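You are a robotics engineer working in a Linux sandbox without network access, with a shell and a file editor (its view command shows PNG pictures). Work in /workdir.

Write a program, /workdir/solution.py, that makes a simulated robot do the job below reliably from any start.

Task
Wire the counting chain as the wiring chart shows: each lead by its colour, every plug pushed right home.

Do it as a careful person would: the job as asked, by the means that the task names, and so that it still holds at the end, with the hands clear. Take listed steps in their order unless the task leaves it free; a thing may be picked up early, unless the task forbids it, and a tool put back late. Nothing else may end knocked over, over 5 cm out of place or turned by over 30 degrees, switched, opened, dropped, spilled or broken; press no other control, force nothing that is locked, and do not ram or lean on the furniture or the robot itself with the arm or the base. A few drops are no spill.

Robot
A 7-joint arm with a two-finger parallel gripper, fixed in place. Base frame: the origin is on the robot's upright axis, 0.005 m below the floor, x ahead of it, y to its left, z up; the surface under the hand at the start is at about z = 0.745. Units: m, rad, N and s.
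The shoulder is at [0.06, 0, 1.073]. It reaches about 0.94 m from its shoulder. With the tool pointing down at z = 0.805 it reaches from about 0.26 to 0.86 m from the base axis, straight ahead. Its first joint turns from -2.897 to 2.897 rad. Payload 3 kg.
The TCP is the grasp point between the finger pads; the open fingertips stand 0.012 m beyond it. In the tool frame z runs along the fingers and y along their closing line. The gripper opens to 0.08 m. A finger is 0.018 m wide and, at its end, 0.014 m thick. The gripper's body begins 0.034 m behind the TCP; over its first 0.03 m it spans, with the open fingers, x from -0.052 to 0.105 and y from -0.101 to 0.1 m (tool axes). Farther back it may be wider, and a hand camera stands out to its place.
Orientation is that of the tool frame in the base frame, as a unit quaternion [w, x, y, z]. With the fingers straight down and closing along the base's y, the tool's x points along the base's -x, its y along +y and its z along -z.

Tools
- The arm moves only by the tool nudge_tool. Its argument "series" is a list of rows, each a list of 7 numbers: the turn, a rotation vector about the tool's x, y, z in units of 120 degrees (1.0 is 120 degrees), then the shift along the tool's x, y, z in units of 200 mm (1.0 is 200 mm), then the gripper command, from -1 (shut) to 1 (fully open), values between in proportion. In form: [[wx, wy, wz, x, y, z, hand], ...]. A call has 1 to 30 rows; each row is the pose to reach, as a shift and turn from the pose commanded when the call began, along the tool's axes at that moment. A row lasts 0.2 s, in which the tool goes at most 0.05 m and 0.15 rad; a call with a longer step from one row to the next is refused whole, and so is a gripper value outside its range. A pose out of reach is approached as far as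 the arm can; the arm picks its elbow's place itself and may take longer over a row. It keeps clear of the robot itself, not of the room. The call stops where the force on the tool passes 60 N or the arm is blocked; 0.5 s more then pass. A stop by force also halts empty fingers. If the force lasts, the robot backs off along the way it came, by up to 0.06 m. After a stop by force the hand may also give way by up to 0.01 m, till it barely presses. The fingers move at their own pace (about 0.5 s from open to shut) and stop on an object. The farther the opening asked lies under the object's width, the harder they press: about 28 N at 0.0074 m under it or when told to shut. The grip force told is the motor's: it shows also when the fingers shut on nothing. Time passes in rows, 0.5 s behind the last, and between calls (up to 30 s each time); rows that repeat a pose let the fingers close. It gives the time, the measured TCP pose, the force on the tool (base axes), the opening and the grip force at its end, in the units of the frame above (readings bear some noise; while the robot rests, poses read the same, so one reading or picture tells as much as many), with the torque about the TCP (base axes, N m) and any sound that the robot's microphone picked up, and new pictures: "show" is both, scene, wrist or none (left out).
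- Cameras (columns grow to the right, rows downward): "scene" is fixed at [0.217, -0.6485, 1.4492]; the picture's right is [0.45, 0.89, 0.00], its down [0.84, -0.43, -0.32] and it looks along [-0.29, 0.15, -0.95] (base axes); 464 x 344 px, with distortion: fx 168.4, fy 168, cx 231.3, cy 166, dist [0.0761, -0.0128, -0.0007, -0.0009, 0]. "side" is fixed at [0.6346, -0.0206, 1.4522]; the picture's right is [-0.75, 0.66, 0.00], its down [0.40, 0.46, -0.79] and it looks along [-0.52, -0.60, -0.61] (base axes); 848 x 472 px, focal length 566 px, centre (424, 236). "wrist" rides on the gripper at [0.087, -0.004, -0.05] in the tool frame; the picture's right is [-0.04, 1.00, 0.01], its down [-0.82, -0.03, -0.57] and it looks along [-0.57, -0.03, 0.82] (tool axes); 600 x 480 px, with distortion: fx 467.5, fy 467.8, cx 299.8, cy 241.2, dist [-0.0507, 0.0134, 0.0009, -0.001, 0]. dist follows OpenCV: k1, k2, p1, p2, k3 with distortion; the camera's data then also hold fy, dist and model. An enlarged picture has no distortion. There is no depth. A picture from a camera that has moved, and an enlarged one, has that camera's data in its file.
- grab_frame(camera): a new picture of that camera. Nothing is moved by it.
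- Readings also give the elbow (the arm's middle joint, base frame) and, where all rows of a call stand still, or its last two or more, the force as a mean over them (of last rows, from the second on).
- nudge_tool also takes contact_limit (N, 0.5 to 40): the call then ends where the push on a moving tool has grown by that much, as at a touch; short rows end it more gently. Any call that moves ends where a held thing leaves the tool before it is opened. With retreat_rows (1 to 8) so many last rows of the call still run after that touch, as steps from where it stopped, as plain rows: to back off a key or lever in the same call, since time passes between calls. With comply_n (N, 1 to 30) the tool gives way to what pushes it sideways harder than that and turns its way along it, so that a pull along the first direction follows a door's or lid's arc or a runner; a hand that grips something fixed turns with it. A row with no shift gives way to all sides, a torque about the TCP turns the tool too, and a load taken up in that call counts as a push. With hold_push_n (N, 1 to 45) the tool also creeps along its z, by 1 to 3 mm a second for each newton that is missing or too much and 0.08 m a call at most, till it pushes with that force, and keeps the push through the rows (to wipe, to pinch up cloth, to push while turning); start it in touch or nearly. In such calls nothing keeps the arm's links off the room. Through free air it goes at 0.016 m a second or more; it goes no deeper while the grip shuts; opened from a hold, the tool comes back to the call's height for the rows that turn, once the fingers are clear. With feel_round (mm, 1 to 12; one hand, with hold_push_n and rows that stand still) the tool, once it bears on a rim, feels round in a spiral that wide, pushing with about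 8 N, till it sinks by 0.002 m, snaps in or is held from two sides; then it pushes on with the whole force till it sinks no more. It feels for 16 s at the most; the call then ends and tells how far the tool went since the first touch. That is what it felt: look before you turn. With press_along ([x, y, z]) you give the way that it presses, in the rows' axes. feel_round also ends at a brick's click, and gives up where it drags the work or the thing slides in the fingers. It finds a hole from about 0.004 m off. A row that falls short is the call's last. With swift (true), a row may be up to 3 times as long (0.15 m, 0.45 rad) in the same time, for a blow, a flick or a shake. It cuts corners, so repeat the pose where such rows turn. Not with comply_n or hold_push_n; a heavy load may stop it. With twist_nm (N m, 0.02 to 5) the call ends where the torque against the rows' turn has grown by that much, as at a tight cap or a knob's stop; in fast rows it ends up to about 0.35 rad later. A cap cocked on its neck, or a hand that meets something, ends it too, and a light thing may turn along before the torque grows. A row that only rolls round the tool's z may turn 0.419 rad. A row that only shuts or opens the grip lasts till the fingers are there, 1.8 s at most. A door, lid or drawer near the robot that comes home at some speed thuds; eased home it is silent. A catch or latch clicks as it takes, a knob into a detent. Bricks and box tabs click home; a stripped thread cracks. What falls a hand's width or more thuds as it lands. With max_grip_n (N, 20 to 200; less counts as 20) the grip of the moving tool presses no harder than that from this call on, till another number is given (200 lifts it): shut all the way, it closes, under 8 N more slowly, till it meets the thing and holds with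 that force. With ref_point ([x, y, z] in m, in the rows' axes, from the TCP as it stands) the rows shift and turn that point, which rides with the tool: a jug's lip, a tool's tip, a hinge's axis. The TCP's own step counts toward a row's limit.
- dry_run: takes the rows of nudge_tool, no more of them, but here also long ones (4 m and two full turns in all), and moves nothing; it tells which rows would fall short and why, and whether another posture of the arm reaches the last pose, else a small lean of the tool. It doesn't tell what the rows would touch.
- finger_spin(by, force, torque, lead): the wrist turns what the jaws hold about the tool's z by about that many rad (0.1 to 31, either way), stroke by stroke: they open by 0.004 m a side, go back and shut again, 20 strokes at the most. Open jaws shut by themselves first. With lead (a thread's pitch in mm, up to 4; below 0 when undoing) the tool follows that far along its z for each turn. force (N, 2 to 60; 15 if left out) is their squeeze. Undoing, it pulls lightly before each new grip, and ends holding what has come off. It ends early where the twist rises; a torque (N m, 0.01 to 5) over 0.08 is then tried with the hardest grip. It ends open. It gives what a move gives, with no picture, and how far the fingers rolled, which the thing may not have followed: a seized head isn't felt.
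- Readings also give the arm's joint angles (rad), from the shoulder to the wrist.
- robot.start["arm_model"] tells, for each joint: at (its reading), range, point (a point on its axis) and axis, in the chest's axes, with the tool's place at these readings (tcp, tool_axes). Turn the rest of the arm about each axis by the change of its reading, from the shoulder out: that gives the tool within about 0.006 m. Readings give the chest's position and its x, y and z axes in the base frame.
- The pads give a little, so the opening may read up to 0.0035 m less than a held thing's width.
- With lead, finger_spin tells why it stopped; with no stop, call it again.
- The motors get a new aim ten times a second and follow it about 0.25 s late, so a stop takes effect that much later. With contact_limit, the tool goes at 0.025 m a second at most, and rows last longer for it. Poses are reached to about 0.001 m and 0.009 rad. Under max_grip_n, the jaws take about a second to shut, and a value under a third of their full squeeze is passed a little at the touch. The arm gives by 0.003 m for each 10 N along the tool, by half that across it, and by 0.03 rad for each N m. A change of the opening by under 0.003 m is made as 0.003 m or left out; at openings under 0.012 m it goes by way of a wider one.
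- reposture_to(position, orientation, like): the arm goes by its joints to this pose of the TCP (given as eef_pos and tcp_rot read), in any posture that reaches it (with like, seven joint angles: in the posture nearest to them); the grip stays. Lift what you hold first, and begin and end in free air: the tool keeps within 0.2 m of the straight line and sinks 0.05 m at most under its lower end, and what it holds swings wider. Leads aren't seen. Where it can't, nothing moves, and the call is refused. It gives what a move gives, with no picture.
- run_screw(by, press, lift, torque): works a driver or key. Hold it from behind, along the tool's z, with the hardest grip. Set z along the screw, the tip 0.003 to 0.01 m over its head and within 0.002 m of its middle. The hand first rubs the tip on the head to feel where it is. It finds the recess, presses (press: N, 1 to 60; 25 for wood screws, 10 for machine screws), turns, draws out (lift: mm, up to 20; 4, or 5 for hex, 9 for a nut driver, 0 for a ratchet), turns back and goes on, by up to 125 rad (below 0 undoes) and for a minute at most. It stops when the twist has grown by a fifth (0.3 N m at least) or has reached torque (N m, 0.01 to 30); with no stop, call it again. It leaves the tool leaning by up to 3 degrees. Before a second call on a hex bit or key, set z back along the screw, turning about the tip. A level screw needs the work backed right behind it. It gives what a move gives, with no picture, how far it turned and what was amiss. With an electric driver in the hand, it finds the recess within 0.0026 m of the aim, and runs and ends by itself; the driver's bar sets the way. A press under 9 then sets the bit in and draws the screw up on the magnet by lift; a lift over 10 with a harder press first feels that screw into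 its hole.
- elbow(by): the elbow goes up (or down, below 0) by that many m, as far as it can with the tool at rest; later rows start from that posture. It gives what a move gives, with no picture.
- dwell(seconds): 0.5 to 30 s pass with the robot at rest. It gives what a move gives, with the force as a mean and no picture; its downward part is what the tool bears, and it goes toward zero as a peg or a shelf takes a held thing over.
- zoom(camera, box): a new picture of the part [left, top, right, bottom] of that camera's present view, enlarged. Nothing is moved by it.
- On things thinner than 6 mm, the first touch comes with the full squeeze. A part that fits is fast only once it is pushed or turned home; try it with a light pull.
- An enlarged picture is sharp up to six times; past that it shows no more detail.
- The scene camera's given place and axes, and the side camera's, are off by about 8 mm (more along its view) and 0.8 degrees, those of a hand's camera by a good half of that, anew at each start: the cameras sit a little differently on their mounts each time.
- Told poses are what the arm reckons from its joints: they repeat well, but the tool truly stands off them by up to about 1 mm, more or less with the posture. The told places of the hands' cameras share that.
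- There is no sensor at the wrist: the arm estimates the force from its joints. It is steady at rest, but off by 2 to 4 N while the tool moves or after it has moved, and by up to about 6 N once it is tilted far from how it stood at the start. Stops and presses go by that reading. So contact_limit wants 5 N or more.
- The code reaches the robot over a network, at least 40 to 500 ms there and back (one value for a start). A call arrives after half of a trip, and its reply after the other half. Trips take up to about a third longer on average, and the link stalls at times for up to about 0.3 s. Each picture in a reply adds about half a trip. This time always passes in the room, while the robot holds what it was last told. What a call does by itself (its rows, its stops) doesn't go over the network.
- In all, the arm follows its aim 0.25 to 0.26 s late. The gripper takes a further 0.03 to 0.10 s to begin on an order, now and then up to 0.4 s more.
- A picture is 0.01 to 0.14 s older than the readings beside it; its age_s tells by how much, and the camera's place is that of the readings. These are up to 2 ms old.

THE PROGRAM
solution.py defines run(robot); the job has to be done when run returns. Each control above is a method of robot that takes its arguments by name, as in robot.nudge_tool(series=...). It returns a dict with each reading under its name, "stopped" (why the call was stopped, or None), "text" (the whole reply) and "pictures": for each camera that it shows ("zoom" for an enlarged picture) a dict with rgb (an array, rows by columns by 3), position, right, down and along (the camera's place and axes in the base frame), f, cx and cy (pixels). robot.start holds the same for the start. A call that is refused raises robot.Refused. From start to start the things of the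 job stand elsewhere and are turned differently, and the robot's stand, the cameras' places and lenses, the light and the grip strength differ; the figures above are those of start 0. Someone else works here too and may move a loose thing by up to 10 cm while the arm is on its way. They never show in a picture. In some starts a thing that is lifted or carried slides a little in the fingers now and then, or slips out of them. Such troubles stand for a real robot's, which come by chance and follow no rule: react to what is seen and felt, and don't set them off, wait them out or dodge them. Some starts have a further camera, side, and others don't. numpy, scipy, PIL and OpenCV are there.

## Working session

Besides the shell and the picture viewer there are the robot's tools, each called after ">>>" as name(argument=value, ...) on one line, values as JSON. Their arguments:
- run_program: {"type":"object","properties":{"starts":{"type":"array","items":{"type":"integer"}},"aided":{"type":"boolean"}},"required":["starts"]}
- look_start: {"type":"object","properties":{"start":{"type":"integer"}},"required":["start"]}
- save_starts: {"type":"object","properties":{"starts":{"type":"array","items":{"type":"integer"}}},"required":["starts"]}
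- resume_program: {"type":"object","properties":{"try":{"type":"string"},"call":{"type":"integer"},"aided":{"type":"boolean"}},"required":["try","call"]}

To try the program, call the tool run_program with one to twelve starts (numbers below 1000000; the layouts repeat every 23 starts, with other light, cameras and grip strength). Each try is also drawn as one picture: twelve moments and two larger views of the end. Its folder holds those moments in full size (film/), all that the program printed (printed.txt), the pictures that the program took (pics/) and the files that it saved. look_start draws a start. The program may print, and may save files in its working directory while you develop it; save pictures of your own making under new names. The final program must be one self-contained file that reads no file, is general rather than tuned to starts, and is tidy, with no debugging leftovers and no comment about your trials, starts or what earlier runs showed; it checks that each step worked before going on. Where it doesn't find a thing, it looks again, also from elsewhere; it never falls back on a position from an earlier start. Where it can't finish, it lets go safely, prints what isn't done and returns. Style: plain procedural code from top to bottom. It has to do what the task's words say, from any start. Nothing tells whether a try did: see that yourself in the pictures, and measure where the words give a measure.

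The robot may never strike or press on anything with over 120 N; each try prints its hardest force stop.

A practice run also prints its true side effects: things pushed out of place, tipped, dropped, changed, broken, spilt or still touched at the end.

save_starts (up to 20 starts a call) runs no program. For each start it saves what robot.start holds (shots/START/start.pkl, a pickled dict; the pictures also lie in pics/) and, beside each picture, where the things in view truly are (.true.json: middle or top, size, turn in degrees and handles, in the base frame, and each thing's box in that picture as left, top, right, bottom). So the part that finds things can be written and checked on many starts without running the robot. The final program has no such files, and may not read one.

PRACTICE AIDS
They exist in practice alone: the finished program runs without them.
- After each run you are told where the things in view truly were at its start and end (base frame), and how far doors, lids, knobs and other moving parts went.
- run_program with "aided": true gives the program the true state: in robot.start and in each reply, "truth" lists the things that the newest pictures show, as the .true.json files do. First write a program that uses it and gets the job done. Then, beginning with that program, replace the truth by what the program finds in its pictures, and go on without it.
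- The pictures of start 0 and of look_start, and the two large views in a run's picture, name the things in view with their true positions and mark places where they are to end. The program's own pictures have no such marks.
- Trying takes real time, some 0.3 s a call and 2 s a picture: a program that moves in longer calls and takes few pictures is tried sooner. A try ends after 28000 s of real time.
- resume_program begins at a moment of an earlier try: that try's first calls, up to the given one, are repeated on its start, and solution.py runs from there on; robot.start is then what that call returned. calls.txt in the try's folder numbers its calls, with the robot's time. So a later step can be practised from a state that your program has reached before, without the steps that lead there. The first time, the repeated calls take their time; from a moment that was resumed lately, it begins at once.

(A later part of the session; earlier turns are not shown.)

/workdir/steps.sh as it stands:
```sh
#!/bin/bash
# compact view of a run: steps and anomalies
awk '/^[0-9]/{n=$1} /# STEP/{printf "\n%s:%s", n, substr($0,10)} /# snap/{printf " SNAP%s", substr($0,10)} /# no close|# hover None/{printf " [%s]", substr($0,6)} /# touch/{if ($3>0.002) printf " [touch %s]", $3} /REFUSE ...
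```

```bash
cd /workdir; cat > st.sh <<'E'
#!/bin/bash
for d in "$@"; do echo "== $d $(cat $d/printed.txt | head -5)"; ./steps.sh $d | sed -E 's/( \[REFUSED\]){2,}/ [REFUSED+]/g; s/, /,/g; s/ 0\.0 \[/ [/g; s/ head .* final [-0-9]+//; s/0\.([0-9]{2})[0-9]/.\1/g; s/\[[0-7] \[[-0-9.]+,([-0-9.]+)\]\]/\1/g' | grep -v '^$'; done
E
chmod +x st.sh; ./st.sh runs/017_start*
```

```text
== runs/017_start124 
30: red 1 [0.33,.15] -86 [-.39,.36] 111 SNAP 19 [1.0,27.3,-0.0]
79: red 0 [-.38,0.36] 100 SNAP 19 [1.1,27.6,-0.0]
115: yellow draw 0.9 s -19 [.26,.11] [.29,.17] [w 13.0]
134: yellow 5 [.31,.17] -82 [-.18,.27] 88 [REFUSED+] [19 [0.7,33.0,0.3]] SNAP 26 [0.9,28.0,0.7]
185: yellow 2 [-.18,.27] 106 SNAP 19 [0.6,27.9,0.3]
221: blue 3 [0.17,.24] -88 [.27,.25] -83 [19 [0.9,33.1,0.1]] [26 [1.1,30.7,0.2]] [22 16 [1.1,30.7,0.2]] SNAP 35 [1.1,28.0,0.4]
271: blue 6 [.26,.25] -92 SNAP 19 [0.8,28.0,0.1]
306: green 4 [.08,.20] -91 [.33,.25] -83 [19 [0.9,30.9,0.1]] SNAP 26 [1.1,27.0,0.1]
356: green 7 [.33,.25] -88 [raised]
373: green 7 [.33,.25] -89 [19 [0.5,31.5,-0.3]] SNAP 26 [0.5,27.4,-0.2] 0.9 -0.3 -2.1 -0.2 -0.0 0.2 -0.2 0.5
real time 1280 cpu 18
== runs/017_start125 
32: red 0 [-.13,0.11] 54 [.05,.18] -65 [REFUSED+] [19 [-0.2,32.3,0.7]] [26 [-0.3,30.3,1.1]] [22 16 [-0.2,30.3,0.6]] SNAP 35 [-0.4,26.8,0.6]
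103: red 1 [.05,.17] -73 [19 [0.2,33.2,0.2]] [26 [-0.0,29.5,0.4]] [22 16 [0.1,29.5,0.3]] SNAP 35 [0.2,27.4,0.3]
141: yellow draw 1.8 s 25 [.19,.07] [.19,.14] [w 1.4]
163: yellow 2 [.24,.14] -83 [.23,.12] -54 [19 [-0.7,36.7,-0.7]] [19 [-0.7,38.0,-3.7]] [19 [-0.2,32.5,1.0]] [26 [0.0,31.6,0.9]] [22 16 [0.1,31.6,0.7]] SNAP 35 [0.2,28.6,1.0]
227: yellow 5 [.22,.13] -61 [19 [-0.2,32.5,0.4]] SNAP 26 [-0.3,29.3,0.5]
262: green 4 [.16,0.21] -69 [.33,.25] -83 [REFUSED+] [19 [0.2,33.7,0.1]] [26 [0.1,32.4,0.3]] [22 16 [0.1,32.4,0.3]] SNAP 35 [0.2,28.4,0.7]
336: green 7 [.33,.25] -85 [19 [-0.2,33.6,0.4]] [26 [-0.5,32.3,0.5]] [22 16 [-0.4,32.3,0.3]] SNAP 35 [-0.4,27.9,0.4]
377: blue 3 [-.25,.36] 91 [.27,.25] -83 [REFUSED+] [19 [-0.3,32.3,-1.1]] [26 [-0.0,30.9,-0.7]] [22 16 [0.1,30.8,-0.4]] SNAP 35 [-0.2,26.7,-0.7]
452: blue 6 [.28,.23] -71 [19 [0.3,32.4,0.3]] SNAP 26 [0.1,27.2,0.5] 1.1 0.3 0.4 0.6 0.0 2.0 0.1 -0.2
real time 1334 cpu 18
== runs/017_start126 
30: red draw 1.1 s 25 [.27,.07] [.29,.15] [w 2.6]
51: yellow draw 1.4 s -19 [.23,.15] [.17,.20] [w 13.2]
70: green draw 0.9 s -19 [-.33,.12] [-.33,.19] [w 13.4]
89: green 4 [-.34,.19] 97 [.30,.30] -94 SNAP 19 [-0.4,27.6,-0.0]
133: green 7 [.30,.28] -136 SNAP 19 [-0.2,26.9,-1.1]
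169: blue 6 [-.08,.17] 52 [-.12,.25] 83 [REFUSED+] [19 [-0.2,31.6,0.2]] SNAP 26 [-0.4,26.9,0.2]
227: blue 3 [-.12,.26] 80 [19 [-0.2,32.2,-0.1]] SNAP 26 [-0.1,27.5,0.3]
262: red 0 [.30,0.19] -56 [.03,.23] -77 [19 [-0.4,31.3,0.5]] SNAP 26 [-0.2,28.2,-0.0]
308: red 1 [.00,0.24] -73 [19 [-0.7,30.3,0.1]] SNAP 26 [-0.7,26.3,0.1]
340: yellow 2 [.19,.21] -87 [.19,.25] -83 SNAP 19 [-0.3,27.1,-0.4]
382: yellow 5 [.19,.26] -77 SNAP 19 [-0.4,27.4,-0.1] 0.0 -0.4 -0.4 0.0 -0.0 -0.8 -0.1 0.1
real time 1308 cpu 22
== runs/017_start127 
30: yellow 5 [-.33,.16] 130 [-.13,.34] 106 SNAP 19 [0.9,28.0,0.4]
77: yellow 2 [-.11,.33] 95 SNAP 19 [1.1,27.5,-0.6]
112: red 1 [.21,.15] -64 [-.39,.36] 111 SNAP 19 [0.9,27.9,0.1]
160: red 0 [-.39,.36] 112 SNAP 19 [0.7,28.5,1.0]
196: blue 6 [.27,.24] -43 [-.12,.27] 88 [REFUSED+] [19 [1.0,32.0,-2.0]] SNAP 26 [1.3,28.2,-1.5]
251: blue draw 2.5 s -19 [-.12,.26] [-.06,.22] [w 13.4]
269: blue 3 [-.07,.22] 76 SNAP 19 [0.8,27.1,0.2]
305: green 4 [.21,.24] -68 [.33,.25] -83 [REFUSED+] SNAP 19 [0.8,28.2,-0.9]
367: green 7 [.33,.26] -84 SNAP 19 [0.7,27.3,-0.2] 0.3 -0.2 0.1 0.3 1.0 0.2 1.0 0.4
real time 1316 cpu 16
== runs/017_start128 
32: red 1 [-.27,.17] 112 [-.39,.36] 111 SNAP 19 [0.1,27.8,1.3]
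76: red 0 [-.38,.35] 93 SNAP 19 [0.0,27.3,0.4]
113: yellow draw 1.3 s 25 [.15,.09] [.19,.16] [w 1.7]
135: yellow 2 [.25,.16] -82 [.23,.14] -60 SNAP 19 [0.3,27.7,0.6] [missing]
189: yellow 5 [.21,.20] -85 [19 [0.3,31.8,1.3]] [26 [0.3,31.7,1.3]] SNAP 22 16 [0.5,27.2,-2.3]
229: green draw 1.0 s -19 [.16,.21] [.23,.18] [w 12.6]
249: green 4 [.24,.18] -79 [.33,.25] -83 [REFUSED+] SNAP 19 [0.3,26.7,-0.9]
298: green 7 [0.32,.26] -89 SNAP 19 [0.3,26.6,0.2]
337: blue 3 [-.20,.25] 42 [.27,.25] -83 [19 [-0.2,32.1,-2.6]] [26 [-0.2,31.9,-2.6]] SNAP 22 16 [0.1,27.3,0.9]
386: blue 6 [.28,.23] -108 SNAP 19 [0.3,27.1,0.3] -0.1 0.2 0.2 0.6 1.1 0.4 0.1 0.0
real time 1349 cpu 20
== runs/017_start129 
32: red 1 [.28,.17] -118 [-.39,.36] 111 SNAP 19 [-1.4,27.4,0.4]
81: red 0 [-.40,.36] 125 SNAP 19 [-1.8,28.3,0.9]
118: yellow 2 [-.19,0.14] 50 [.22,.10] -48 SNAP 19 [-1.4,27.5,1.5]
163: yellow 5 [0.23,0.1] -61 SNAP 19 [-0.5,25.4,0.8]
199: green 7 [.23,.20] -83 [-.03,.25] 83 SNAP 19 [-1.1,26.0,1.0]
251: green 4 [-.03,.25] 97 SNAP 19 [-1.1,27.0,0.6]
286: blue 3 [-.09,.31] 59 [.27,.25] -83 [REFUSED+] SNAP 19 [-1.1,28.7,0.3]
355: blue 6 [.26,.24] -76 [19 [-0.7,29.4,0.2]] SNAP 26 [-0.9,25.1,0.1] 0.2 0.4 0.2 0.5 -0.0 -0.0 -0.6 -0.6
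real time 1178 cpu 15
== runs/017_start130 
30: yellow 5 [-.19,.08] 56 [-.15,.32] 100 [19 [-1.1,31.9,-1.6]] [26 [-1.4,22.9,-0.5]] [22 16 [-1.4,22.9,-0.5]] [35 [-1.4,22.9,-0.5]] [35 6 [-1.4,22.9,-0.5]] [35 6 [-1.4,22.9,-0.5]] [44 [-1.4,22.9,-0.5]] [not in 10 .01]
89: red 1 [-0.15,.20] 40 [-.39,.36] 111 [REFUSED] SNAP 19 [-0.9,27.8,0.3]
136: red 0 [-.37,.34] 83 SNAP 19 [-0.9,27.9,-0.2]
173: yellow 5 [-.18,.33] 100 [-.15,.32] 100 [REFUSED+] [19 [-0.9,31.9,-2.1]] SNAP 26 [-1.1,25.2,-1.8]
246: yellow 2 [-.13,.32] 95 [19 [-0.9,31.0,-1.8]] SNAP 26 [-1.1,26.5,-2.2]
282: green 4 [.29,.24] -99 [.33,.25] -83 [REFUSED+] SNAP 19 [-0.7,27.5,0.4]
353: green 7 [.33,.23] -121 SNAP 19 [-0.9,27.1,-0.4]
388: blue 3 [-.31,.28] 103 [.27,.25] -83 [REFUSED] SNAP 19 [-0.9,27.5,-0.0]
438: blue 6 [.26,.25] -87 [19 [-1.1,31.4,-2.3]] [26 [-0.9,25.8,-3.1]] [22 16 [-0.7,22.8,-0.2]] [35 [-0.7,22.8,-0.2]] [35 6 [-0.7,22.8,-0.2]] [35 6 [-0.7,22.8,-0.2]] [44 [-0.7,22.8,-0.2]] [not in 4 .01]
487: blue 6 [.26,.25] -89 SNAP 19 [-0.7,27.2,-0.1] 0.3 -0.0 0.8 0.1 0.7 0.6 0.7 -0.1
real time 1751 cpu 19
== runs/017_start131 
30: yellow draw 2.1 s 35 [-.23,.07] [-.21,.15] [w 2.0]
52: yellow 5 [-.28,.15] 79 [-.22,.18] 65 SNAP 19 [0.8,26.7,0.8]
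97: yellow 2 [-.19,0.19] 63 [19 [0.7,30.9,-0.0]] SNAP 26 [0.4,26.2,-0.2]
130: red 1 [0.3,.17] -94 [-.39,.36] 111 SNAP 19 [0.4,27.3,0.1]
175: red 0 [-.39,.37] 122 SNAP 19 [0.2,27.7,1.0]
213: green 4 [.29,.11] -70 [.34,.23] -77 SNAP 19 [0.7,27.7,1.0]
257: green 7 [0.34,.23] -84 [19 [0.8,32.3,0.4]] SNAP 26 [0.6,28.1,0.7]
291: blue 3 [-.11,.23] 80 [.27,.25] -83 SNAP 19 [0.5,26.3,1.2]
338: blue 6 [.26,.25] -86 SNAP 19 [0.5,27.6,1.2] 0.2 0.1 -0.4 -0.1 0.1 0.1 -0.3 0.3
real time 1274 cpu 17
== runs/017_start132 
30: green 4 [-.34,.19] 126 [.30,.30] -94 [19 [-0.3,32.6,-1.2]] [26 [-0.3,31.2,-1.2]] [22 16 [-0.1,31.0,-0.7]] SNAP 35 [-0.2,28.2,-0.6]
80: green 7 [.29,.30] -97 [19 [-0.6,32.2,-0.5]] [26 [-0.6,30.7,0.1]] [22 16 [-0.7,30.6,0.1]] SNAP 35 [-0.6,27.8,0.1]
119: yellow draw 0.9 s 15 [-.12,.13] [-.19,.15] [w 2.0]
139: yellow 5 [-.24,.14] 84 [-.19,.25] 83 [19 [-0.8,33.4,0.3]] [26 [-1.0,30.2,0.7]] [22 16 [-1.0,30.2,0.5]] SNAP 35 [-0.8,28.1,0.6]
185: yellow 2 [-.18,.26] 88 [19 [-0.1,33.1,0.5]] [26 [0.1,29.6,0.6]] SNAP 22 16 [0.0,28.8,0.3]
220: blue 3 [.31,.20] -64 [.27,.25] -83 [REFUSED+] [19 [-0.4,32.3,-0.9]] [26 [-0.3,30.1,-0.6]] [22 16 [-0.2,30.1,-0.5]] SNAP 35 [-0.2,27.0,-0.6]
283: blue 6 [.26,.25] -74 [19 [-0.7,32.2,0.3]] SNAP 26 [-0.6,27.7,0.2]
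317: red 0 [-.07,.16] 74 [.02,.24] -77 [19 [-0.1,33.7,0.1]] SNAP 26 [-0.2,29.3,0.3]
360: red 1 [0.03,.22] -113 [19 [-0.1,32.4,0.0]] [26 [0.1,29.7,0.3]] [22 16 [0.1,29.7,0.3]] SNAP 35 [0.1,27.2,0.0] 0.2 -0.7 0.9 0.5 0.5 -0.0 -0.2 0.9
real time 1271 cpu 18
== runs/017_start133 
31: red draw 3.3 s 45 [.07,.07] [.14,.19] [w 2.2]
52: red 1 [0.22,.20] -98 [-.39,.36] 111 [REFUSED+] [19 [0.5,32.6,0.6]] [26 [0.3,31.4,0.7]] [22 16 [0.3,31.4,0.6]] [35 [0.2,31.3,0.7]] [35 6 [0.3,31.2,0.8]] [35 6 [0.3,31.2,0.7]] [44 [0.4,31.1,0.7]] SNAP 48 8 [1.2,45.8,-2.1] [shoulder .005 True]
124: red 0 [-.38,.34] 132 [19 [0.6,32.7,-0.5]] [26 [0.5,31.9,-0.3]] [22 16 [0.6,31.8,-0.2]] SNAP 35 [0.6,26.8,-0.4]
164: yellow 5 [.24,.11] -83 [-.15,.32] 100 SNAP 19 [-0.5,28.5,-0.4]
209: yellow 2 [-.13,.31] 90 [19 [-0.1,32.5,-1.5]] [26 [0.0,31.6,-1.7]] SNAP 22 16 [-0.0,27.6,1.0]
249: green 4 [.26,.20] -68 [.36,.20] -71 [REFUSED+] [19 [-0.0,32.8,-1.0]] [26 [0.1,32.0,-0.9]] SNAP 22 16 [0.2,28.4,-0.7]
307: green 7 [.35,.20] -77 [19 [-0.4,32.6,0.2]] [26 [-0.5,31.9,0.1]] [22 16 [-0.4,31.9,0.2]] SNAP 35 [-0.5,27.1,-0.2]
343: blue 3 [-0.13,0.24] 90 [.27,.25] -83 [19 [-0.0,31.9,-0.4]] SNAP 26 [-0.0,27.4,-0.4]
391: blue 6 [0.28,.23] -125 [19 [-0.7,31.9,-0.1]] SNAP 26 [-0.2,27.8,0.1] -1.0 -0.4 -0.5 -0.1 0.5 0.2 0.3 0.3
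real time 1325 cpu 17
== runs/017_start134 
30: red draw 1.0 s -19 [-.31,.10] [-.34,0.17] [w 12.9]
49: red 1 [-.35,.16] 85 [-.39,.36] 111 [19 [-0.3,34.2,0.7]] [26 [-0.2,31.0,1.0]] [22 16 [-0.2,31.0,0.6]] SNAP 35 [-0.2,28.8,0.7]
96: red 0 [-.40,.36] 116 [19 [-0.3,31.9,0.5]] SNAP 26 [-0.4,27.5,0.2]
133: yellow 2 [-0.15,.16] 106 [.23,.14] -60 [19 [-0.6,33.4,-1.7]] [26 [-0.5,31.3,-1.5]] SNAP 22 16 [-0.5,28.1,0.5]
183: yellow 5 [.23,.19] -104 [19 [-0.7,32.5,-0.3]] SNAP 26 [-0.6,27.5,-0.0]
218: green 4 [.25,.29] -138 [.33,.25] -83 [19 [0.1,32.3,-2.1]] [26 [-0.2,31.2,-1.9]] SNAP 22 16 [0.1,28.7,-0.4]
274: green 7 [.34,.24] -69 [19 [-0.3,32.6,0.2]] [26 [-0.2,31.2,0.3]] [22 16 [-0.2,31.2,0.3]] SNAP 35 [-0.8,26.9,0.3]
311: blue 3 [-.21,0.28] 69 [.27,.25] -83 [19 [-0.2,32.9,-1.6]] [26 [-0.4,31.6,-1.6]] [22 16 [-0.3,31.0,0.2]] SNAP 35 [-0.3,27.6,0.1]
362: blue 6 [0.3,.22] -93 [19 [-0.1,32.0,-0.0]] SNAP 26 [-0.2,27.3,0.3] -0.2 0.6 -1.2 -0.4 1.0 -0.0 -0.3 0.1
real time 1187 cpu 18
== runs/017_start135 
30: green draw 1.9 s -19 [.17,.11] [.20,.24] [w 12.6]
49: green 4 [.21,.24] -93 [.37,.12] -54 SNAP 19 [-0.4,27.2,0.1]
100: green 7 [.36,.14] -43 SNAP 19 [-0.6,26.4,-0.1]
134: yellow 2 [-.20,.12] 101 [.19,.25] -83 SNAP 19 [-0.6,27.8,-0.0]
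176: yellow 5 [.20,.23] -86 SNAP 19 [-0.6,26.7,-0.3]
210: red 1 [-.15,.17] 80 [-.39,.36] 111 SNAP 19 [-0.8,27.1,0.4]
256: red 0 [-.38,.36] 118 [19 [-0.5,31.3,-1.3]] [26 [-0.4,31.1,-1.1]] [22 16 [-0.5,31.0,-0.8]] SNAP 35 [-0.3,28.4,0.1]
297: blue 3 [.29,.27] -58 [.27,.25] -83 [REFUSED+] [19 [-0.3,31.8,-3.0]] [26 [-0.2,31.1,-2.9]] [22 16 [-0.4,30.7,-1.5]] SNAP 35 [-0.6,27.2,-0.5]
374: blue 6 [.27,.25] -87 [19 [-0.7,30.9,-0.0]] SNAP 26 [-0.3,28.1,-0.0] 1.8 -0.0 -0.1 0.8 -0.1 -0.1 0.8 0.1
real time 1289 cpu 18
```

View /workdir/runs/017_start130/film.png

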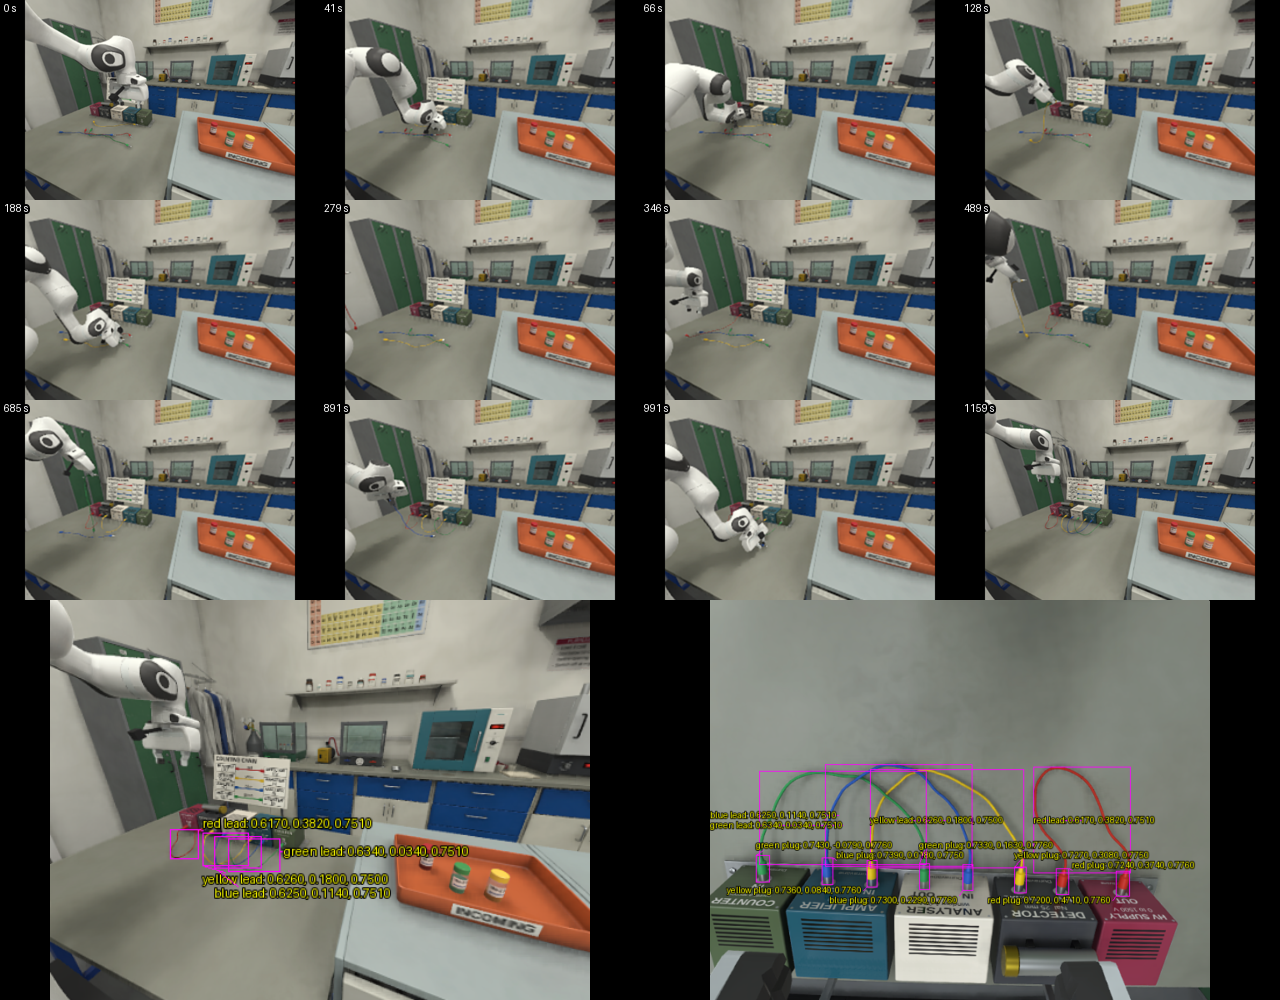

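```bash
cd /workdir && wc -l src/*.py && cat build.sh && cat src/00_head.py src/10_arm.py src/20_move.py
```

```text
   54 src/00_head.py
   96 src/10_arm.py
  101 src/20_move.py
   70 src/30_cam.py
  145 src/40_rack.py
  172 src/50_leads.py
  273 src/60_plan.py
   75 src/65_look.py
  324 src/70_act.py
   16 src/85_begin.py
   25 src/90_run.py
 1351 total
#!/bin/bash
# dev build keeps dbg lines and the logging wrapper; "final" strips both
cd /workdir
if [ "$1" = final ]; then cat src/*.py | grep -v '^ *dbg(' > solution.py; else cat src/*.py devwrap.py > solution.py; fi
python3 -m py_compile solution.py && wc -l solution.py
python3 names.py
"""Wire the counting chain: plug each coloured lead into the two sockets that the chart names."""
import functools

import cv2
import numpy as np
from scipy import ndimage, sparse
from scipy.optimize import least_squares
from scipy.sparse.csgraph import dijkstra
from scipy.spatial.transform import Rotation

UP = np.array([0.0, 0.0, 1.0])
TABLE_GUESS = 0.745
JOINT_MARGIN = 0.15

# The rack of instruments. Its frame: u along the row, v out of the fronts, w up from the table.
BOXES = [(-0.329, -0.221), (-0.212, -0.078), (-0.067, 0.067), (0.078, 0.212), (0.221, 0.329)]
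BOX_TOP = 0.114
SOCKETS = ["HV SUPPLY OUT", "DETECTOR HV", "DETECTOR SIGNAL", "ANALYSER IN",
           "ANALYSER OUT", "AMPLIFIER IN", "AMPLIFIER OUT", "COUNTER IN"]
SOCKET_U = np.array([-0.275, -0.178, -0.112, -0.033, 0.033, 0.112, 0.178, 0.275])
SOCKET_HEIGHT = 0.045
TABLE_END = 0.57  # the hand keeps within this of the rack's middle

# The wiring chart, as each lead's pair of sockets; and each lead's hue in degrees.
CHART = {"red": (0, 1), "yellow": (2, 5), "blue": (3, 6), "green": (4, 7)}
HUES = {"red": 0.0, "yellow": 48.0, "blue": 222.0, "green": 138.0}

# A plug's place is the point of its axis where the coloured barrel meets the metal sleeve.
PLUG_RADIUS = 0.007
BARREL = 0.019  # from that place back to the barrel's shoulder
TAIL = 0.029  # ... back to where the cable begins
TIP = 0.022  # ... on to the pin's tip
SEATED = 0.0115  # ... on to the instrument's front, once it is home
CABLE = 0.39

# Leaning the hand by TILT keeps its camera off the table and its front off the instruments.
TILT = np.radians(30)
GRIP_BACK = 0.016
BEHIND_BARREL = 0.053  # this far from an instrument, the fingers shut on the cable of a plug in it
SHOULDER_HOME = 0.0452  # ... and they can push on to less than this only if the plug is home
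PLUG_OPENING = 0.023
SAFE_HEIGHT = 0.16
CARRY_HEIGHT = 0.075
HOIST_HEIGHT = 0.48  # a lead that is held by one plug hangs clear of the table
HANGS_BEHIND = 0.052  # ... this far behind the fingers
GIVE = 0.00035  # the arm gives by about so many metres to each newton
TAUT = 9.0  # a pull of so many newtons means that a lead is caught

# The table map has one cell per millimetre.
MAP_U, MAP_V = np.meshgrid(np.arange(-0.62, 0.62, 0.001), np.arange(0.0, 0.56, 0.001))

S = {}  # what is known about the robot and the bench


# ---------------------------------------------------------------- arm

def unit(angle):
    return np.array([np.cos(angle), np.sin(angle), 0.0 * angle]).T


def direction(vector):
    return np.arctan2(vector[..., 1], vector[..., 0])


def wrap(angle):
    return (angle + np.pi) % (2 * np.pi) - np.pi


def tool_axes(heading, tilt):
    """Tool frame with the camera facing `heading` and the fingers leaning that way by `tilt`."""
    z = unit(heading) * np.sin(tilt) - UP * np.cos(tilt)
    x = -unit(heading) * np.cos(tilt) - UP * np.sin(tilt)
    return np.column_stack([x, np.cross(z, x), z])


def turn_matrix(vector):
    return cv2.Rodrigues(np.asarray(vector, float))[0]


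def turn_vector(matrix):
    return Rotation.from_matrix(matrix).as_rotvec()


def forward(joints):
    """TCP position, tool axes and Jacobian at these joint angles."""
    model = S["model"]
    turn, shift = S["chest_axes"], S["chest"]
    axes, points = np.empty((7, 3)), np.empty((7, 3))
    for i in range(7):
        axes[i] = turn @ model["axis"][i]
        points[i] = turn @ model["point"][i] + shift
        turn = turn @ turn_matrix(model["axis"][i] * (joints[i] - model["at"][i]))
        shift = points[i] - turn @ model["point"][i]
    tcp = turn @ model["tcp"] + shift
    return tcp, turn @ model["tool_axes"].T, np.vstack([np.cross(axes, tcp - points).T, axes.T])


def solve_joints(position, axes, seed, liked, weights):
    """Joint angles for a pose, near `liked` and clear of the limits; None if it is out of reach."""
    low, high = S["model"]["range"].T
    soft_low, soft_high = low + JOINT_MARGIN, high - JOINT_MARGIN
    scale = np.array([300.0] * 3 + [100.0] * 3)
    joints = np.clip(seed, soft_low, soft_high)
    for _ in range(80):
        tcp, now, jacobian = forward(joints)
        error = np.r_[position - tcp, turn_vector(axes @ now.T)]
        excess = np.clip(joints, soft_low, soft_high) - joints
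        barrier = 100.0 * (excess != 0)
        jacobian = jacobian * scale[:, None]
        step = np.linalg.solve(jacobian.T @ jacobian + np.diag(weights + barrier + 0.3),
                               jacobian.T @ (error * scale) + weights * (liked - joints) + barrier * excess)
        size = np.abs(step).max()
        if size < 1e-3:
            break
        joints = joints + step * min(1.0, 0.3 / size)
    reached = np.linalg.norm(error[:3]) < 0.002 and np.linalg.norm(error[3:]) < 0.01
    inside = np.all(joints > low + 0.04) and np.all(joints < high - 0.04)
    return joints if reached and inside else None


def bearing(position):
    return direction(position - S["shoulder"])


def posture(position, axes):
    """An easy posture for a pose, with the elbow up and the forearm untwisted, or None."""
    low, high = S["model"]["range"].T
    azimuth, heading, middle = bearing(position), np.arctan2(-axes[0, 1], axes[1, 1]), (low[6] + high[6]) / 2
    liked = np.array([azimuth, 0.4, 0.0, 2.0, 0.0, 0.6, middle + wrap(azimuth - heading - middle)])
    weights = np.array([0.25, 0, 0.35, 0, 2.0, 0, 0])

    def strain(joints):
        near_limit = np.maximum(0, 0.25 - np.minimum(joints - low, high - joints))
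        return weights @ (joints - liked) ** 2 + 30 * near_limit @ near_limit

    found = [solve_joints(position, axes, liked + swivel * np.array([-1, 0, 1, 0, 0, 0, 0]), liked, weights)
             for swivel in (0.0, 0.8, -0.8)]
    return min((joints for joints in found if joints is not None and np.abs(joints[[2, 4]]).max() < 1.8),
               key=strain, default=None)


def posture_above(position, axes, height):
    """The posture, `height` over a pose, from which the arm comes straight down into an easy one."""
    joints = posture(position, axes)
    for part in (1 / 3, 2 / 3, 1):
        if joints is not None:
            joints = solve_joints(position + part * height * UP, axes, joints, joints, np.ones(7))
    return joints


def take(reply):
    """Keep the readings of a reply."""
    w, x, y, z = reply["tcp_rot"]
    S["tcp"] = np.array(reply["eef_pos"], float)
    S["axes"] = Rotation.from_quat([x, y, z, w]).as_matrix()
    S["joints"] = np.array(reply["joint angles"], float)
    S["force"] = np.array(reply.get("mean force", reply["force"]), float)
    S["width"], S["stopped"], S["text"] = reply["grip_width"], reply.get("stopped"), reply.get("text", "")
    S["snapped"] = S.get("snapped") or "snap" in S["text"]


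def arrived(reply, position, axes):
    """Keep the readings of a move and note the pose that is now commanded. True if it ran to its end."""
    take(reply)
    whole = not S["stopped"] and "out of reach" not in S["text"]
    S["aim"] = (position, axes) if whole else (S["tcp"], S["axes"])
    return whole


def line(position, axes=None, opening=None, step=0.04, hold=0, **options):
    """Move the TCP straight to a pose; `hold` more rows stay there. True if it gets there."""
    start, start_axes = S["aim"]
    axes = start_axes if axes is None else axes
    S["opening"] = S["opening"] if opening is None else opening
    shift, turn = start_axes.T @ (position - start), turn_vector(start_axes.T @ axes)
    count = int(max(np.linalg.norm(shift) / step, np.linalg.norm(turn) / 0.14)) + 1
    if count + hold > 30:
        return (line((start + position) / 2, start_axes @ turn_matrix(turn / 2), step=step, **options)
                and line(position, axes, step=step, hold=hold, **options))
    whole = np.r_[turn / np.radians(120), shift / 0.2]
    rows = [(whole * min(1.0, (i + 1) / count)).tolist() + [float(S["opening"] / 0.04 - 1)]
            for i in range(count + hold)]
    return arrived(S["robot"].nudge_tool(series=rows, **options), position, axes)


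def grip(opening):
    line(S["aim"][0], opening=opening, hold=3)


def joint_path(start, end, joints_a, joints_b, slack, depth=0):
    """Postures after joints_a up to joints_b that keep the TCP within `slack` of a straight line."""
    middle, between = (start + end) / 2, (joints_a + joints_b) / 2
    tcp, axes, _ = forward(between)
    lean = sum(np.arcsin(-forward(joints)[1][2, 0]) for joints in (joints_a, joints_b)) / 2
    level = tool_axes(np.arctan2(-axes[0, 1], axes[1, 1]), lean)
    stray = np.linalg.norm(tcp - middle) + 0.1 * np.linalg.norm(turn_vector(level @ axes.T))
    if depth < 3 and stray > slack:
        joints = solve_joints(middle, level, between, between, np.ones(7))
        if joints is not None:
            return (joint_path(start, middle, joints_a, joints, slack, depth + 1)
                    + joint_path(middle, end, joints, joints_b, slack, depth + 1))
    return [joints_b]


def travel(position, axes, slack=0.03, descent=0.0):
    """Go through free air to a pose, in a posture fit to go down by `descent`. True if it gets there."""
    goal = posture_above(position - descent * UP, axes, descent)
    if goal is None:
        return False
    for joints in joint_path(S["tcp"], position, S["joints"], goal, slack):
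        place, turned = (position, axes) if joints is goal else forward(joints)[:2]
        x, y, z, w = Rotation.from_matrix(turned).as_quat().tolist()
        try:
            arrived(S["robot"].reposture_to(position=place.tolist(), orientation=[w, x, y, z], like=joints.tolist()),
                    place, turned)
        except S["robot"].Refused:
            line(place, turned)
        if S["stopped"]:
            return False
    return np.linalg.norm(S["tcp"] - position) < 0.01


def ease_posture():
    """With the tool at rest, bring an arm that has wandered back into an easy posture."""
    easy = posture(*S["aim"])
    if easy is not None and np.abs(easy - S["joints"]).max() > 0.2:
        travel(*S["aim"], slack=0.012)


def haul(position, axes=None):
    """Go to a pose slowly enough to stop and give way if a lead draws taut. False if one does."""
    start, axes = S["tcp"], S["aim"][1] if axes is None else axes
    touches = 0
    for _ in range(5):
        before = S["tcp"]
        whole = line(position, axes, step=0.012, contact_limit=TAUT)
        S["pull"] = S["force"]
        touches += bool(S["stopped"]) and np.linalg.norm(S["tcp"] - before) < 0.02
        if np.linalg.norm(S["pull"]) > TAUT or touches > 1:
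            dbg('NOTE taut', S["force"])
            back = start - S["tcp"]
            line(S["tcp"] + back * 0.03 / max(0.03, np.linalg.norm(back)), step=0.008)
            return False
        if whole:
            break
        if not S["stopped"]:
            dbg('NOTE short')
            ease_posture()
    return not S["stopped"]
```

```bash
cd /workdir && cat src/70_act.py
```

```text
# ---------------------------------------------------------------- handling

def hover(point, axes):
    return travel(at_height(point, SAFE_HEIGHT), axes, descent=SAFE_HEIGHT - 0.01)


def rise():
    """Lift the empty hand clear and open it wide; where a lead clings to it, slacken that lead and try again."""
    for _ in range(6):
        start = S["tcp"]
        if to_bench(start)[2] > SAFE_HEIGHT - 0.005 and np.linalg.norm(S["force"]) < TAUT:
            return
        if haul(at_height(start, 0.085)):
            S["opening"] = 0.08
            if haul(at_height(start, SAFE_HEIGHT + 0.03)):
                return
        dbg('NOTE caught', S["pull"])
        line(start, step=0.012, contact_limit=20)
        eased = start + 0.025 * unit(direction(S["pull"]))
        if hand_room(eased, S["axes"], S["opening"]) > 0.003:
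            line(eased, step=0.005, contact_limit=TAUT)


def touch_down(point, tilt):
    """Lower the fingertips onto the table and ease them off it again. False if something is under them."""
    floor = touch_height(tilt)
    if line(at_height(point, floor + 0.018), step=0.02):
        line(at_height(point, floor - 0.0025), step=0.003, hold=2, contact_limit=9)
    height = to_bench(S["tcp"])[2]
    dbg('touch', float(height - floor))
    line(at_height(point, height + 0.0005))
    return height < floor + 0.0025


def feel_table(bench):
    """Find the table's height by touch, at a bare spot, and fit the rack again with it."""
    space = np.minimum(free_space(sum(bench["masks"].values())), 0.06) - 0.06 * np.hypot(MAP_U, MAP_V - 0.12)
    space[(MAP_V < 0.09) | (MAP_V > 0.32) | (np.abs(MAP_U) > 0.34)] = -np.inf
    row, column = np.unravel_index(space.argmax(), space.shape)
    spot, tilt = from_cells(column, row, 0), 0.2
    if hover(spot, tool_axes(S["rack"][3], tilt)):
        line(at_height(spot, touch_height(tilt) + 0.012), opening=PLUG_OPENING)
        line(at_height(spot, touch_height(tilt) - 0.008), step=0.001, contact_limit=7)
        if S["stopped"] and abs(to_bench(S["tcp"])[2] - touch_height(tilt)) < 0.006:
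            dbg('table', float(to_bench(S["tcp"])[2] - touch_height(tilt)))
            fit_rack(S["rack_views"], S["rack"], S["tcp"][2] - touch_height(tilt), 0.0003)
        line(at_height(spot, SAFE_HEIGHT))


def set_down():
    """Lower what the fingers hold to the table, as far as there is room, and let go."""
    for height in (0.02, 0.045, CARRY_HEIGHT, 0.13):
        low = at_height(S["aim"][0], height)
        if hand_room(low, S["axes"], 0.03) > 0.003:
            haul(low)
            break
    grip(S["width"] + 0.014)


def close_up(plan):
    """Where the spot that a draw takes hold of lies, seen from close by; None if it has gone."""
    picture = look_down_at(plan["point"])
    if picture is None:
        return None
    if plan["on_barrel"]:
        seen = refine_plug(plan["plug"], [picture])
        return None if seen is None else plan["point"] + grip_point(seen) - grip_point(plan["plug"])
    rows, columns = np.nonzero(table_map([picture])[plan["plug"]["colour"]] > 0.6)
    seen = from_cells(columns, rows, 0.002)
    distance = np.linalg.norm(seen - plan["point"], axis=1)
    return seen[distance < distance.min() + 0.004].mean(0) if len(seen) and distance.min() < 0.012 else None


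def draw_clear(plan):
    """Draw a plug to where the hand can get at it. A barrel is taken above the cables that lie beside it."""
    S["tried"].append(("draw", plan["point"]))
    point, tilt, axes = close_up(plan), plan["tilt"], tool_axes(plan["heading"], plan["tilt"])
    if point is None:
        dbg('NOTE gone')
        return
    shortfall = 0.004 - hand_room(at_height(point, touch_height(tilt)), axes, plan["opening"])
    point = point - max(0.0, shortfall) * unit(S["rack"][3])
    if not hover(point, axes):
        return
    line(at_height(point, CARRY_HEIGHT), opening=plan["opening"])
    if plan["on_barrel"]:
        haul(at_height(point, touch_height(tilt) + 0.0042))
    else:
        touch_down(point, tilt)
    grip(0.0)
    dbg('NOTE w', round(S["width"] * 1000, 1))
    for part in (0, 1 / 3, 2 / 3, 1):
        if S["width"] < 0.0005 or not haul(*draw_pose(plan, part)):
            dbg('NOTE draw ended', part)
            break
    set_down()


def holding_plug():
    return 0.0115 < S["width"] < 0.0148


def pick_up(plug):
    """Take a plug off the table by its barrel. True if the fingers hold it."""
    above = look_down_at(plug["place"])
    seen = None if above is None else refine_plug(plug, [above])
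    heading = None if seen is None else grasp_heading(seen, 0.0)
    if heading is None or not hover(grip_point(seen), tool_axes(heading, TILT)):
        dbg('NOTE no close-up', seen is None, heading)
        return False
    dbg('above', to_bench(seen["place"]), float(np.degrees(wrap(seen["heading"] - S["rack"][3]))), float(seen["agreeing"]))
    line(at_height(grip_point(seen), CARRY_HEIGHT), opening=PLUG_OPENING)
    seen = refine_plug(seen, [above, look()]) or seen
    dbg('hover', *([None] if seen is None else [to_bench(seen["place"]), float(np.degrees(wrap(seen["heading"] - S["rack"][3]))), float(np.degrees(seen["pitch"])), float(seen["agreeing"])]))
    if to_bench(seen["place"])[2] > 0.013 or abs(seen["pitch"]) > 0.3:
        dbg('NOTE raised')
        return False
    point = at_height(grip_point(seen), touch_height(TILT))
    if hand_room(point, S["aim"][1], PLUG_OPENING) < 0.002 or not touch_down(point, TILT):
        dbg('NOTE no touch')
        return False
    grip(0.0)
    if holding_plug():
        return True
    dbg('NOTE bad width', S["width"])
    grip(max(PLUG_OPENING, S["width"] + 0.006))
    return False


def hoisting_way(plug, under, turn):
    """Waypoints (u, v, w, turn from the rack) that peel a lead off the table, or out from under what lies on it."""
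    covered = arch_depth(plug["cable"]) > 0
    for spots in under.values():
        covered[np.linalg.norm(plug["cable"][:, None] - spots, axis=2).argmin(0)] = True
    free = np.flatnonzero(np.r_[covered[:-1], True])[0]
    way = []
    for height, index, part in ((0.14, 8, 1.0), (0.3, 32, 0.6), (HOIST_HEIGHT, 62, 0.2)):
        u, v, _ = to_bench(plug["cable"][min(index, free)])
        way.append((np.clip(u, -0.38, 0.38), np.clip(v, 0.14, 0.32), height, part * turn))
    return way


def laying_way(course):
    """Waypoints (u, v, w, turn from the rack) that lay a hanging lead down along a course."""
    way = []
    for height, index in ((HOIST_HEIGHT, 0), (0.44, 0), (0.40, 13), (0.30, 37)):
        outward = wrap(bearing(course[index]) - S["rack"][3])
        turn = np.clip(wrap(direction(course[index + 10] - course[index]) - S["rack"][3]), outward - 1.2, outward + 1.2)
        u, v, _ = to_bench(course[index] + HANGS_BEHIND * unit(S["rack"][3] + 0.85 * turn))
        way.append((u, v, height, turn))
    return way


def way_to_socket(plan):
    """Waypoints (u, v, w, turn from the rack) that bring the held plug in front of its socket."""
    u, v, _ = to_bench(S["tcp"])
    turn, goal = wrap(direction(S["axes"][:, 2]) - S["rack"][3]), SOCKET_U[plan["socket"]]
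    if plan["course"] is None:
        between = [((2 * u + goal) / 3, max(0.14, v - 0.03), 0.13, 0.7 * turn)]
    else:
        between = hoisting_way(plan["plug"], plan["under"], turn) + laying_way(plan["course"])
    return [(u, v, 0.04, turn), (u, max(v, 0.14), 0.05, turn)] + between + [(goal, 0.11, 0.13, 0.0)]


def carry(way):
    """Carry the held plug through waypoints; how many it passes before it is lost or held back."""
    for count, (u, v, w, turn) in enumerate(way):
        if not haul(on_bench(u, v, w), tool_axes(S["rack"][3] + turn, TILT)) or not holding_plug():
            return count
        if w > 0.1:
            ease_posture()
        dbg('way', count, TRUTH())
    return len(way)


def at_socket(socket, depth, aside=0.0, higher=0.0):
    """Where the TCP stands, `depth` from the instrument's front, when the held plug is in line with a socket."""
    return on_bench(SOCKET_U[socket] + aside, depth, SOCKET_HEIGHT + touch_height(TILT) - PLUG_RADIUS + higher)


def off_socket(socket):
    """How far the TCP stands to the side of, in front of and above its line into a socket."""
    return to_bench(S["tcp"]) - to_bench(at_socket(socket, 0.0))


def press(socket, push, lever=0.0, height=0.0, deepest=0.023):
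    """Push the held plug with this force, giving way to the sides; up to `lever` newtons urge it into line.

    True once it has snapped home."""
    facing = S["rack"][3]
    frame, steps = np.array([unit(facing), unit(facing - np.pi / 2), UP]), np.array([0.003, 0.002, 0.002])
    for count in range(10):
        aside, depth, higher = off_socket(socket)
        wanted = np.r_[push, np.clip([-aside / 0.0003, (height - higher) / 0.0001], -lever, lever)]
        applied = frame @ (S["unloaded"] - S["force"])
        settled = np.abs(wanted - applied).max() < 3.5 or (S["snapped"] and applied[0] > 15)
        if (count and settled) or S["stopped"] or depth < deepest or np.hypot(aside, higher) > 0.011:
            break
        line(S["aim"][0] + np.clip(GIVE * (wanted - applied), -steps, steps) @ frame, step=0.006, hold=2)
    dbg('snap' if S["snapped"] else 'NOTE', push, lever, (1000 * off_socket(socket)).round(1))
    return S["snapped"]


def work_in(socket):
    """Lever a plug that sticks in its socket level, rock it and push harder. True if it is in deep enough to stay."""
    if press(socket, 26) or press(socket, 22, 16):
        return True
    _, depth, higher = off_socket(socket)
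    return (any(press(socket, *effort) for effort in ((35,), (35, 6, 0.01), (35, 6, -0.01), (44,)))
            or (0.026 < depth < 0.034 and abs(higher) < 0.003))


def back_off():
    """Draw the held plug straight back from a socket."""
    u, _, w = to_bench(S["tcp"])
    line(S["tcp"], step=0.006)
    line(on_bench(u, GRIP_BACK + TIP + 0.012, w), step=0.003)


def insert(socket):
    """Feel for a socket with the held plug, which may point up or down, and push it in. True if it can be let go."""
    rim, depths = GRIP_BACK + TIP, {}
    untried = [(0, 0.0005), (0, -0.0035), (0, 0.0045), (0, -0.0075), (0.004, 0), (-0.004, 0)]
    while untried:
        offset = untried.pop(0)
        if not haul(at_socket(socket, rim + 0.005, *offset)) or not holding_plug():
            break
        S["unloaded"], S["snapped"] = S["force"], False
        if press(socket, 19):
            return True
        depths[offset] = off_socket(socket)[1]
        if depths[offset] < rim - 0.003:
            return work_in(socket)
        back_off()
        rim, deepest = max(rim, depths[offset]), min(depths, key=depths.get)
        if depths[deepest] < rim - 0.003:
            untried.insert(0, deepest)
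    return False


def let_go():
    """Take the push off a plug that sits in its socket, and open the fingers."""
    line(S["tcp"], step=0.004)
    grip(PLUG_OPENING + 0.004)


def lay_aside(socket, side):
    """Lay the held plug down on the table, some way off a socket that didn't take it."""
    carry([(SOCKET_U[socket], 0.11, 0.13, 0.0), (SOCKET_U[socket] + 0.1 * side, 0.22, 0.13, -side)])
    set_down()


def lead_of(socket):
    return next(colour for colour, sockets in CHART.items() if socket in sockets)


def push_home(socket):
    """With the open fingers about a plug in this socket, shut them behind its barrel, where they can't slide, and push.

    A plug that still doesn't go home is pulled out and laid aside."""
    haul(at_socket(socket, BEHIND_BARREL))
    S["unloaded"], S["snapped"] = S["force"], False
    grip(0.0)
    there = S["width"] > 0.0008
    home = there and (any(press(socket, 48, 8, height, 0.038) for height in (0.0, 0.002, -0.001))
                      or 0.038 < off_socket(socket)[1] < SHOULDER_HOME)
    dbg('NOTE shoulder', S["width"], home)
    let_go()
    if home:
        return
    S["plugged"].remove(socket)
    if there:
        haul(at_socket(socket, GRIP_BACK + SEATED + 0.003))
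        grip(0.0)
        back_off()
        lay_aside(socket, np.sign(SOCKET_U[socket] - SOCKET_U[list(CHART[lead_of(socket)])].mean()))


def leave_socket():
    haul(S["aim"][0] + 0.03 * UP - 0.01 * unit(S["rack"][3]))
    rise()


def check_socket(socket):
    """Look whether a plug sits right home; if that isn't plain, feel for it and push it again."""
    seated = {"colour": lead_of(socket), "place": on_bench(SOCKET_U[socket], SEATED, SOCKET_HEIGHT),
              "heading": S["rack"][3], "pitch": 0.0}
    picture = look_down_at(on_bench(SOCKET_U[socket], 0.04, 0))
    seen = None if picture is None else refine_plug(seated, [picture])
    dbg('NOTE', socket, None if seen is None else (1000 * (to_bench(seen["place"]) - to_bench(seated["place"])))[:2].round(1))
    if seen is not None and np.linalg.norm(seen["place"] - seated["place"]) < 0.0028:
        return
    position = at_socket(socket, BEHIND_BARREL)
    if travel(at_height(position, SAFE_HEIGHT), tool_axes(S["rack"][3], TILT), descent=0.11):
        line(position + 0.03 * UP, opening=PLUG_OPENING + 0.004)
        push_home(socket)
        leave_socket()


def plug_in(plan):
    """Take one plug from the table to its socket; lay it down again if it doesn't go in."""
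    socket = plan["socket"]
    S["tried"].append(("plug", plan["plug"]["place"]))
    if not pick_up(plan["plug"]):
        return
    way = way_to_socket(plan)
    passed = carry(way)
    if passed == len(way) and insert(socket):
        let_go()
        S["plugged"].add(socket)
        if not S["snapped"]:
            push_home(socket)
        leave_socket()
        return
    dbg('NOTE not in', passed, S["width"])
    if passed == len(way):
        back_off()
    if passed == len(way) and plan["course"] is not None:
        lay_aside(socket, np.sign(SOCKET_U[socket] - to_bench(plan["course"][0])[0]))
    else:
        carry(way[:passed][::-1])
        set_down()
```

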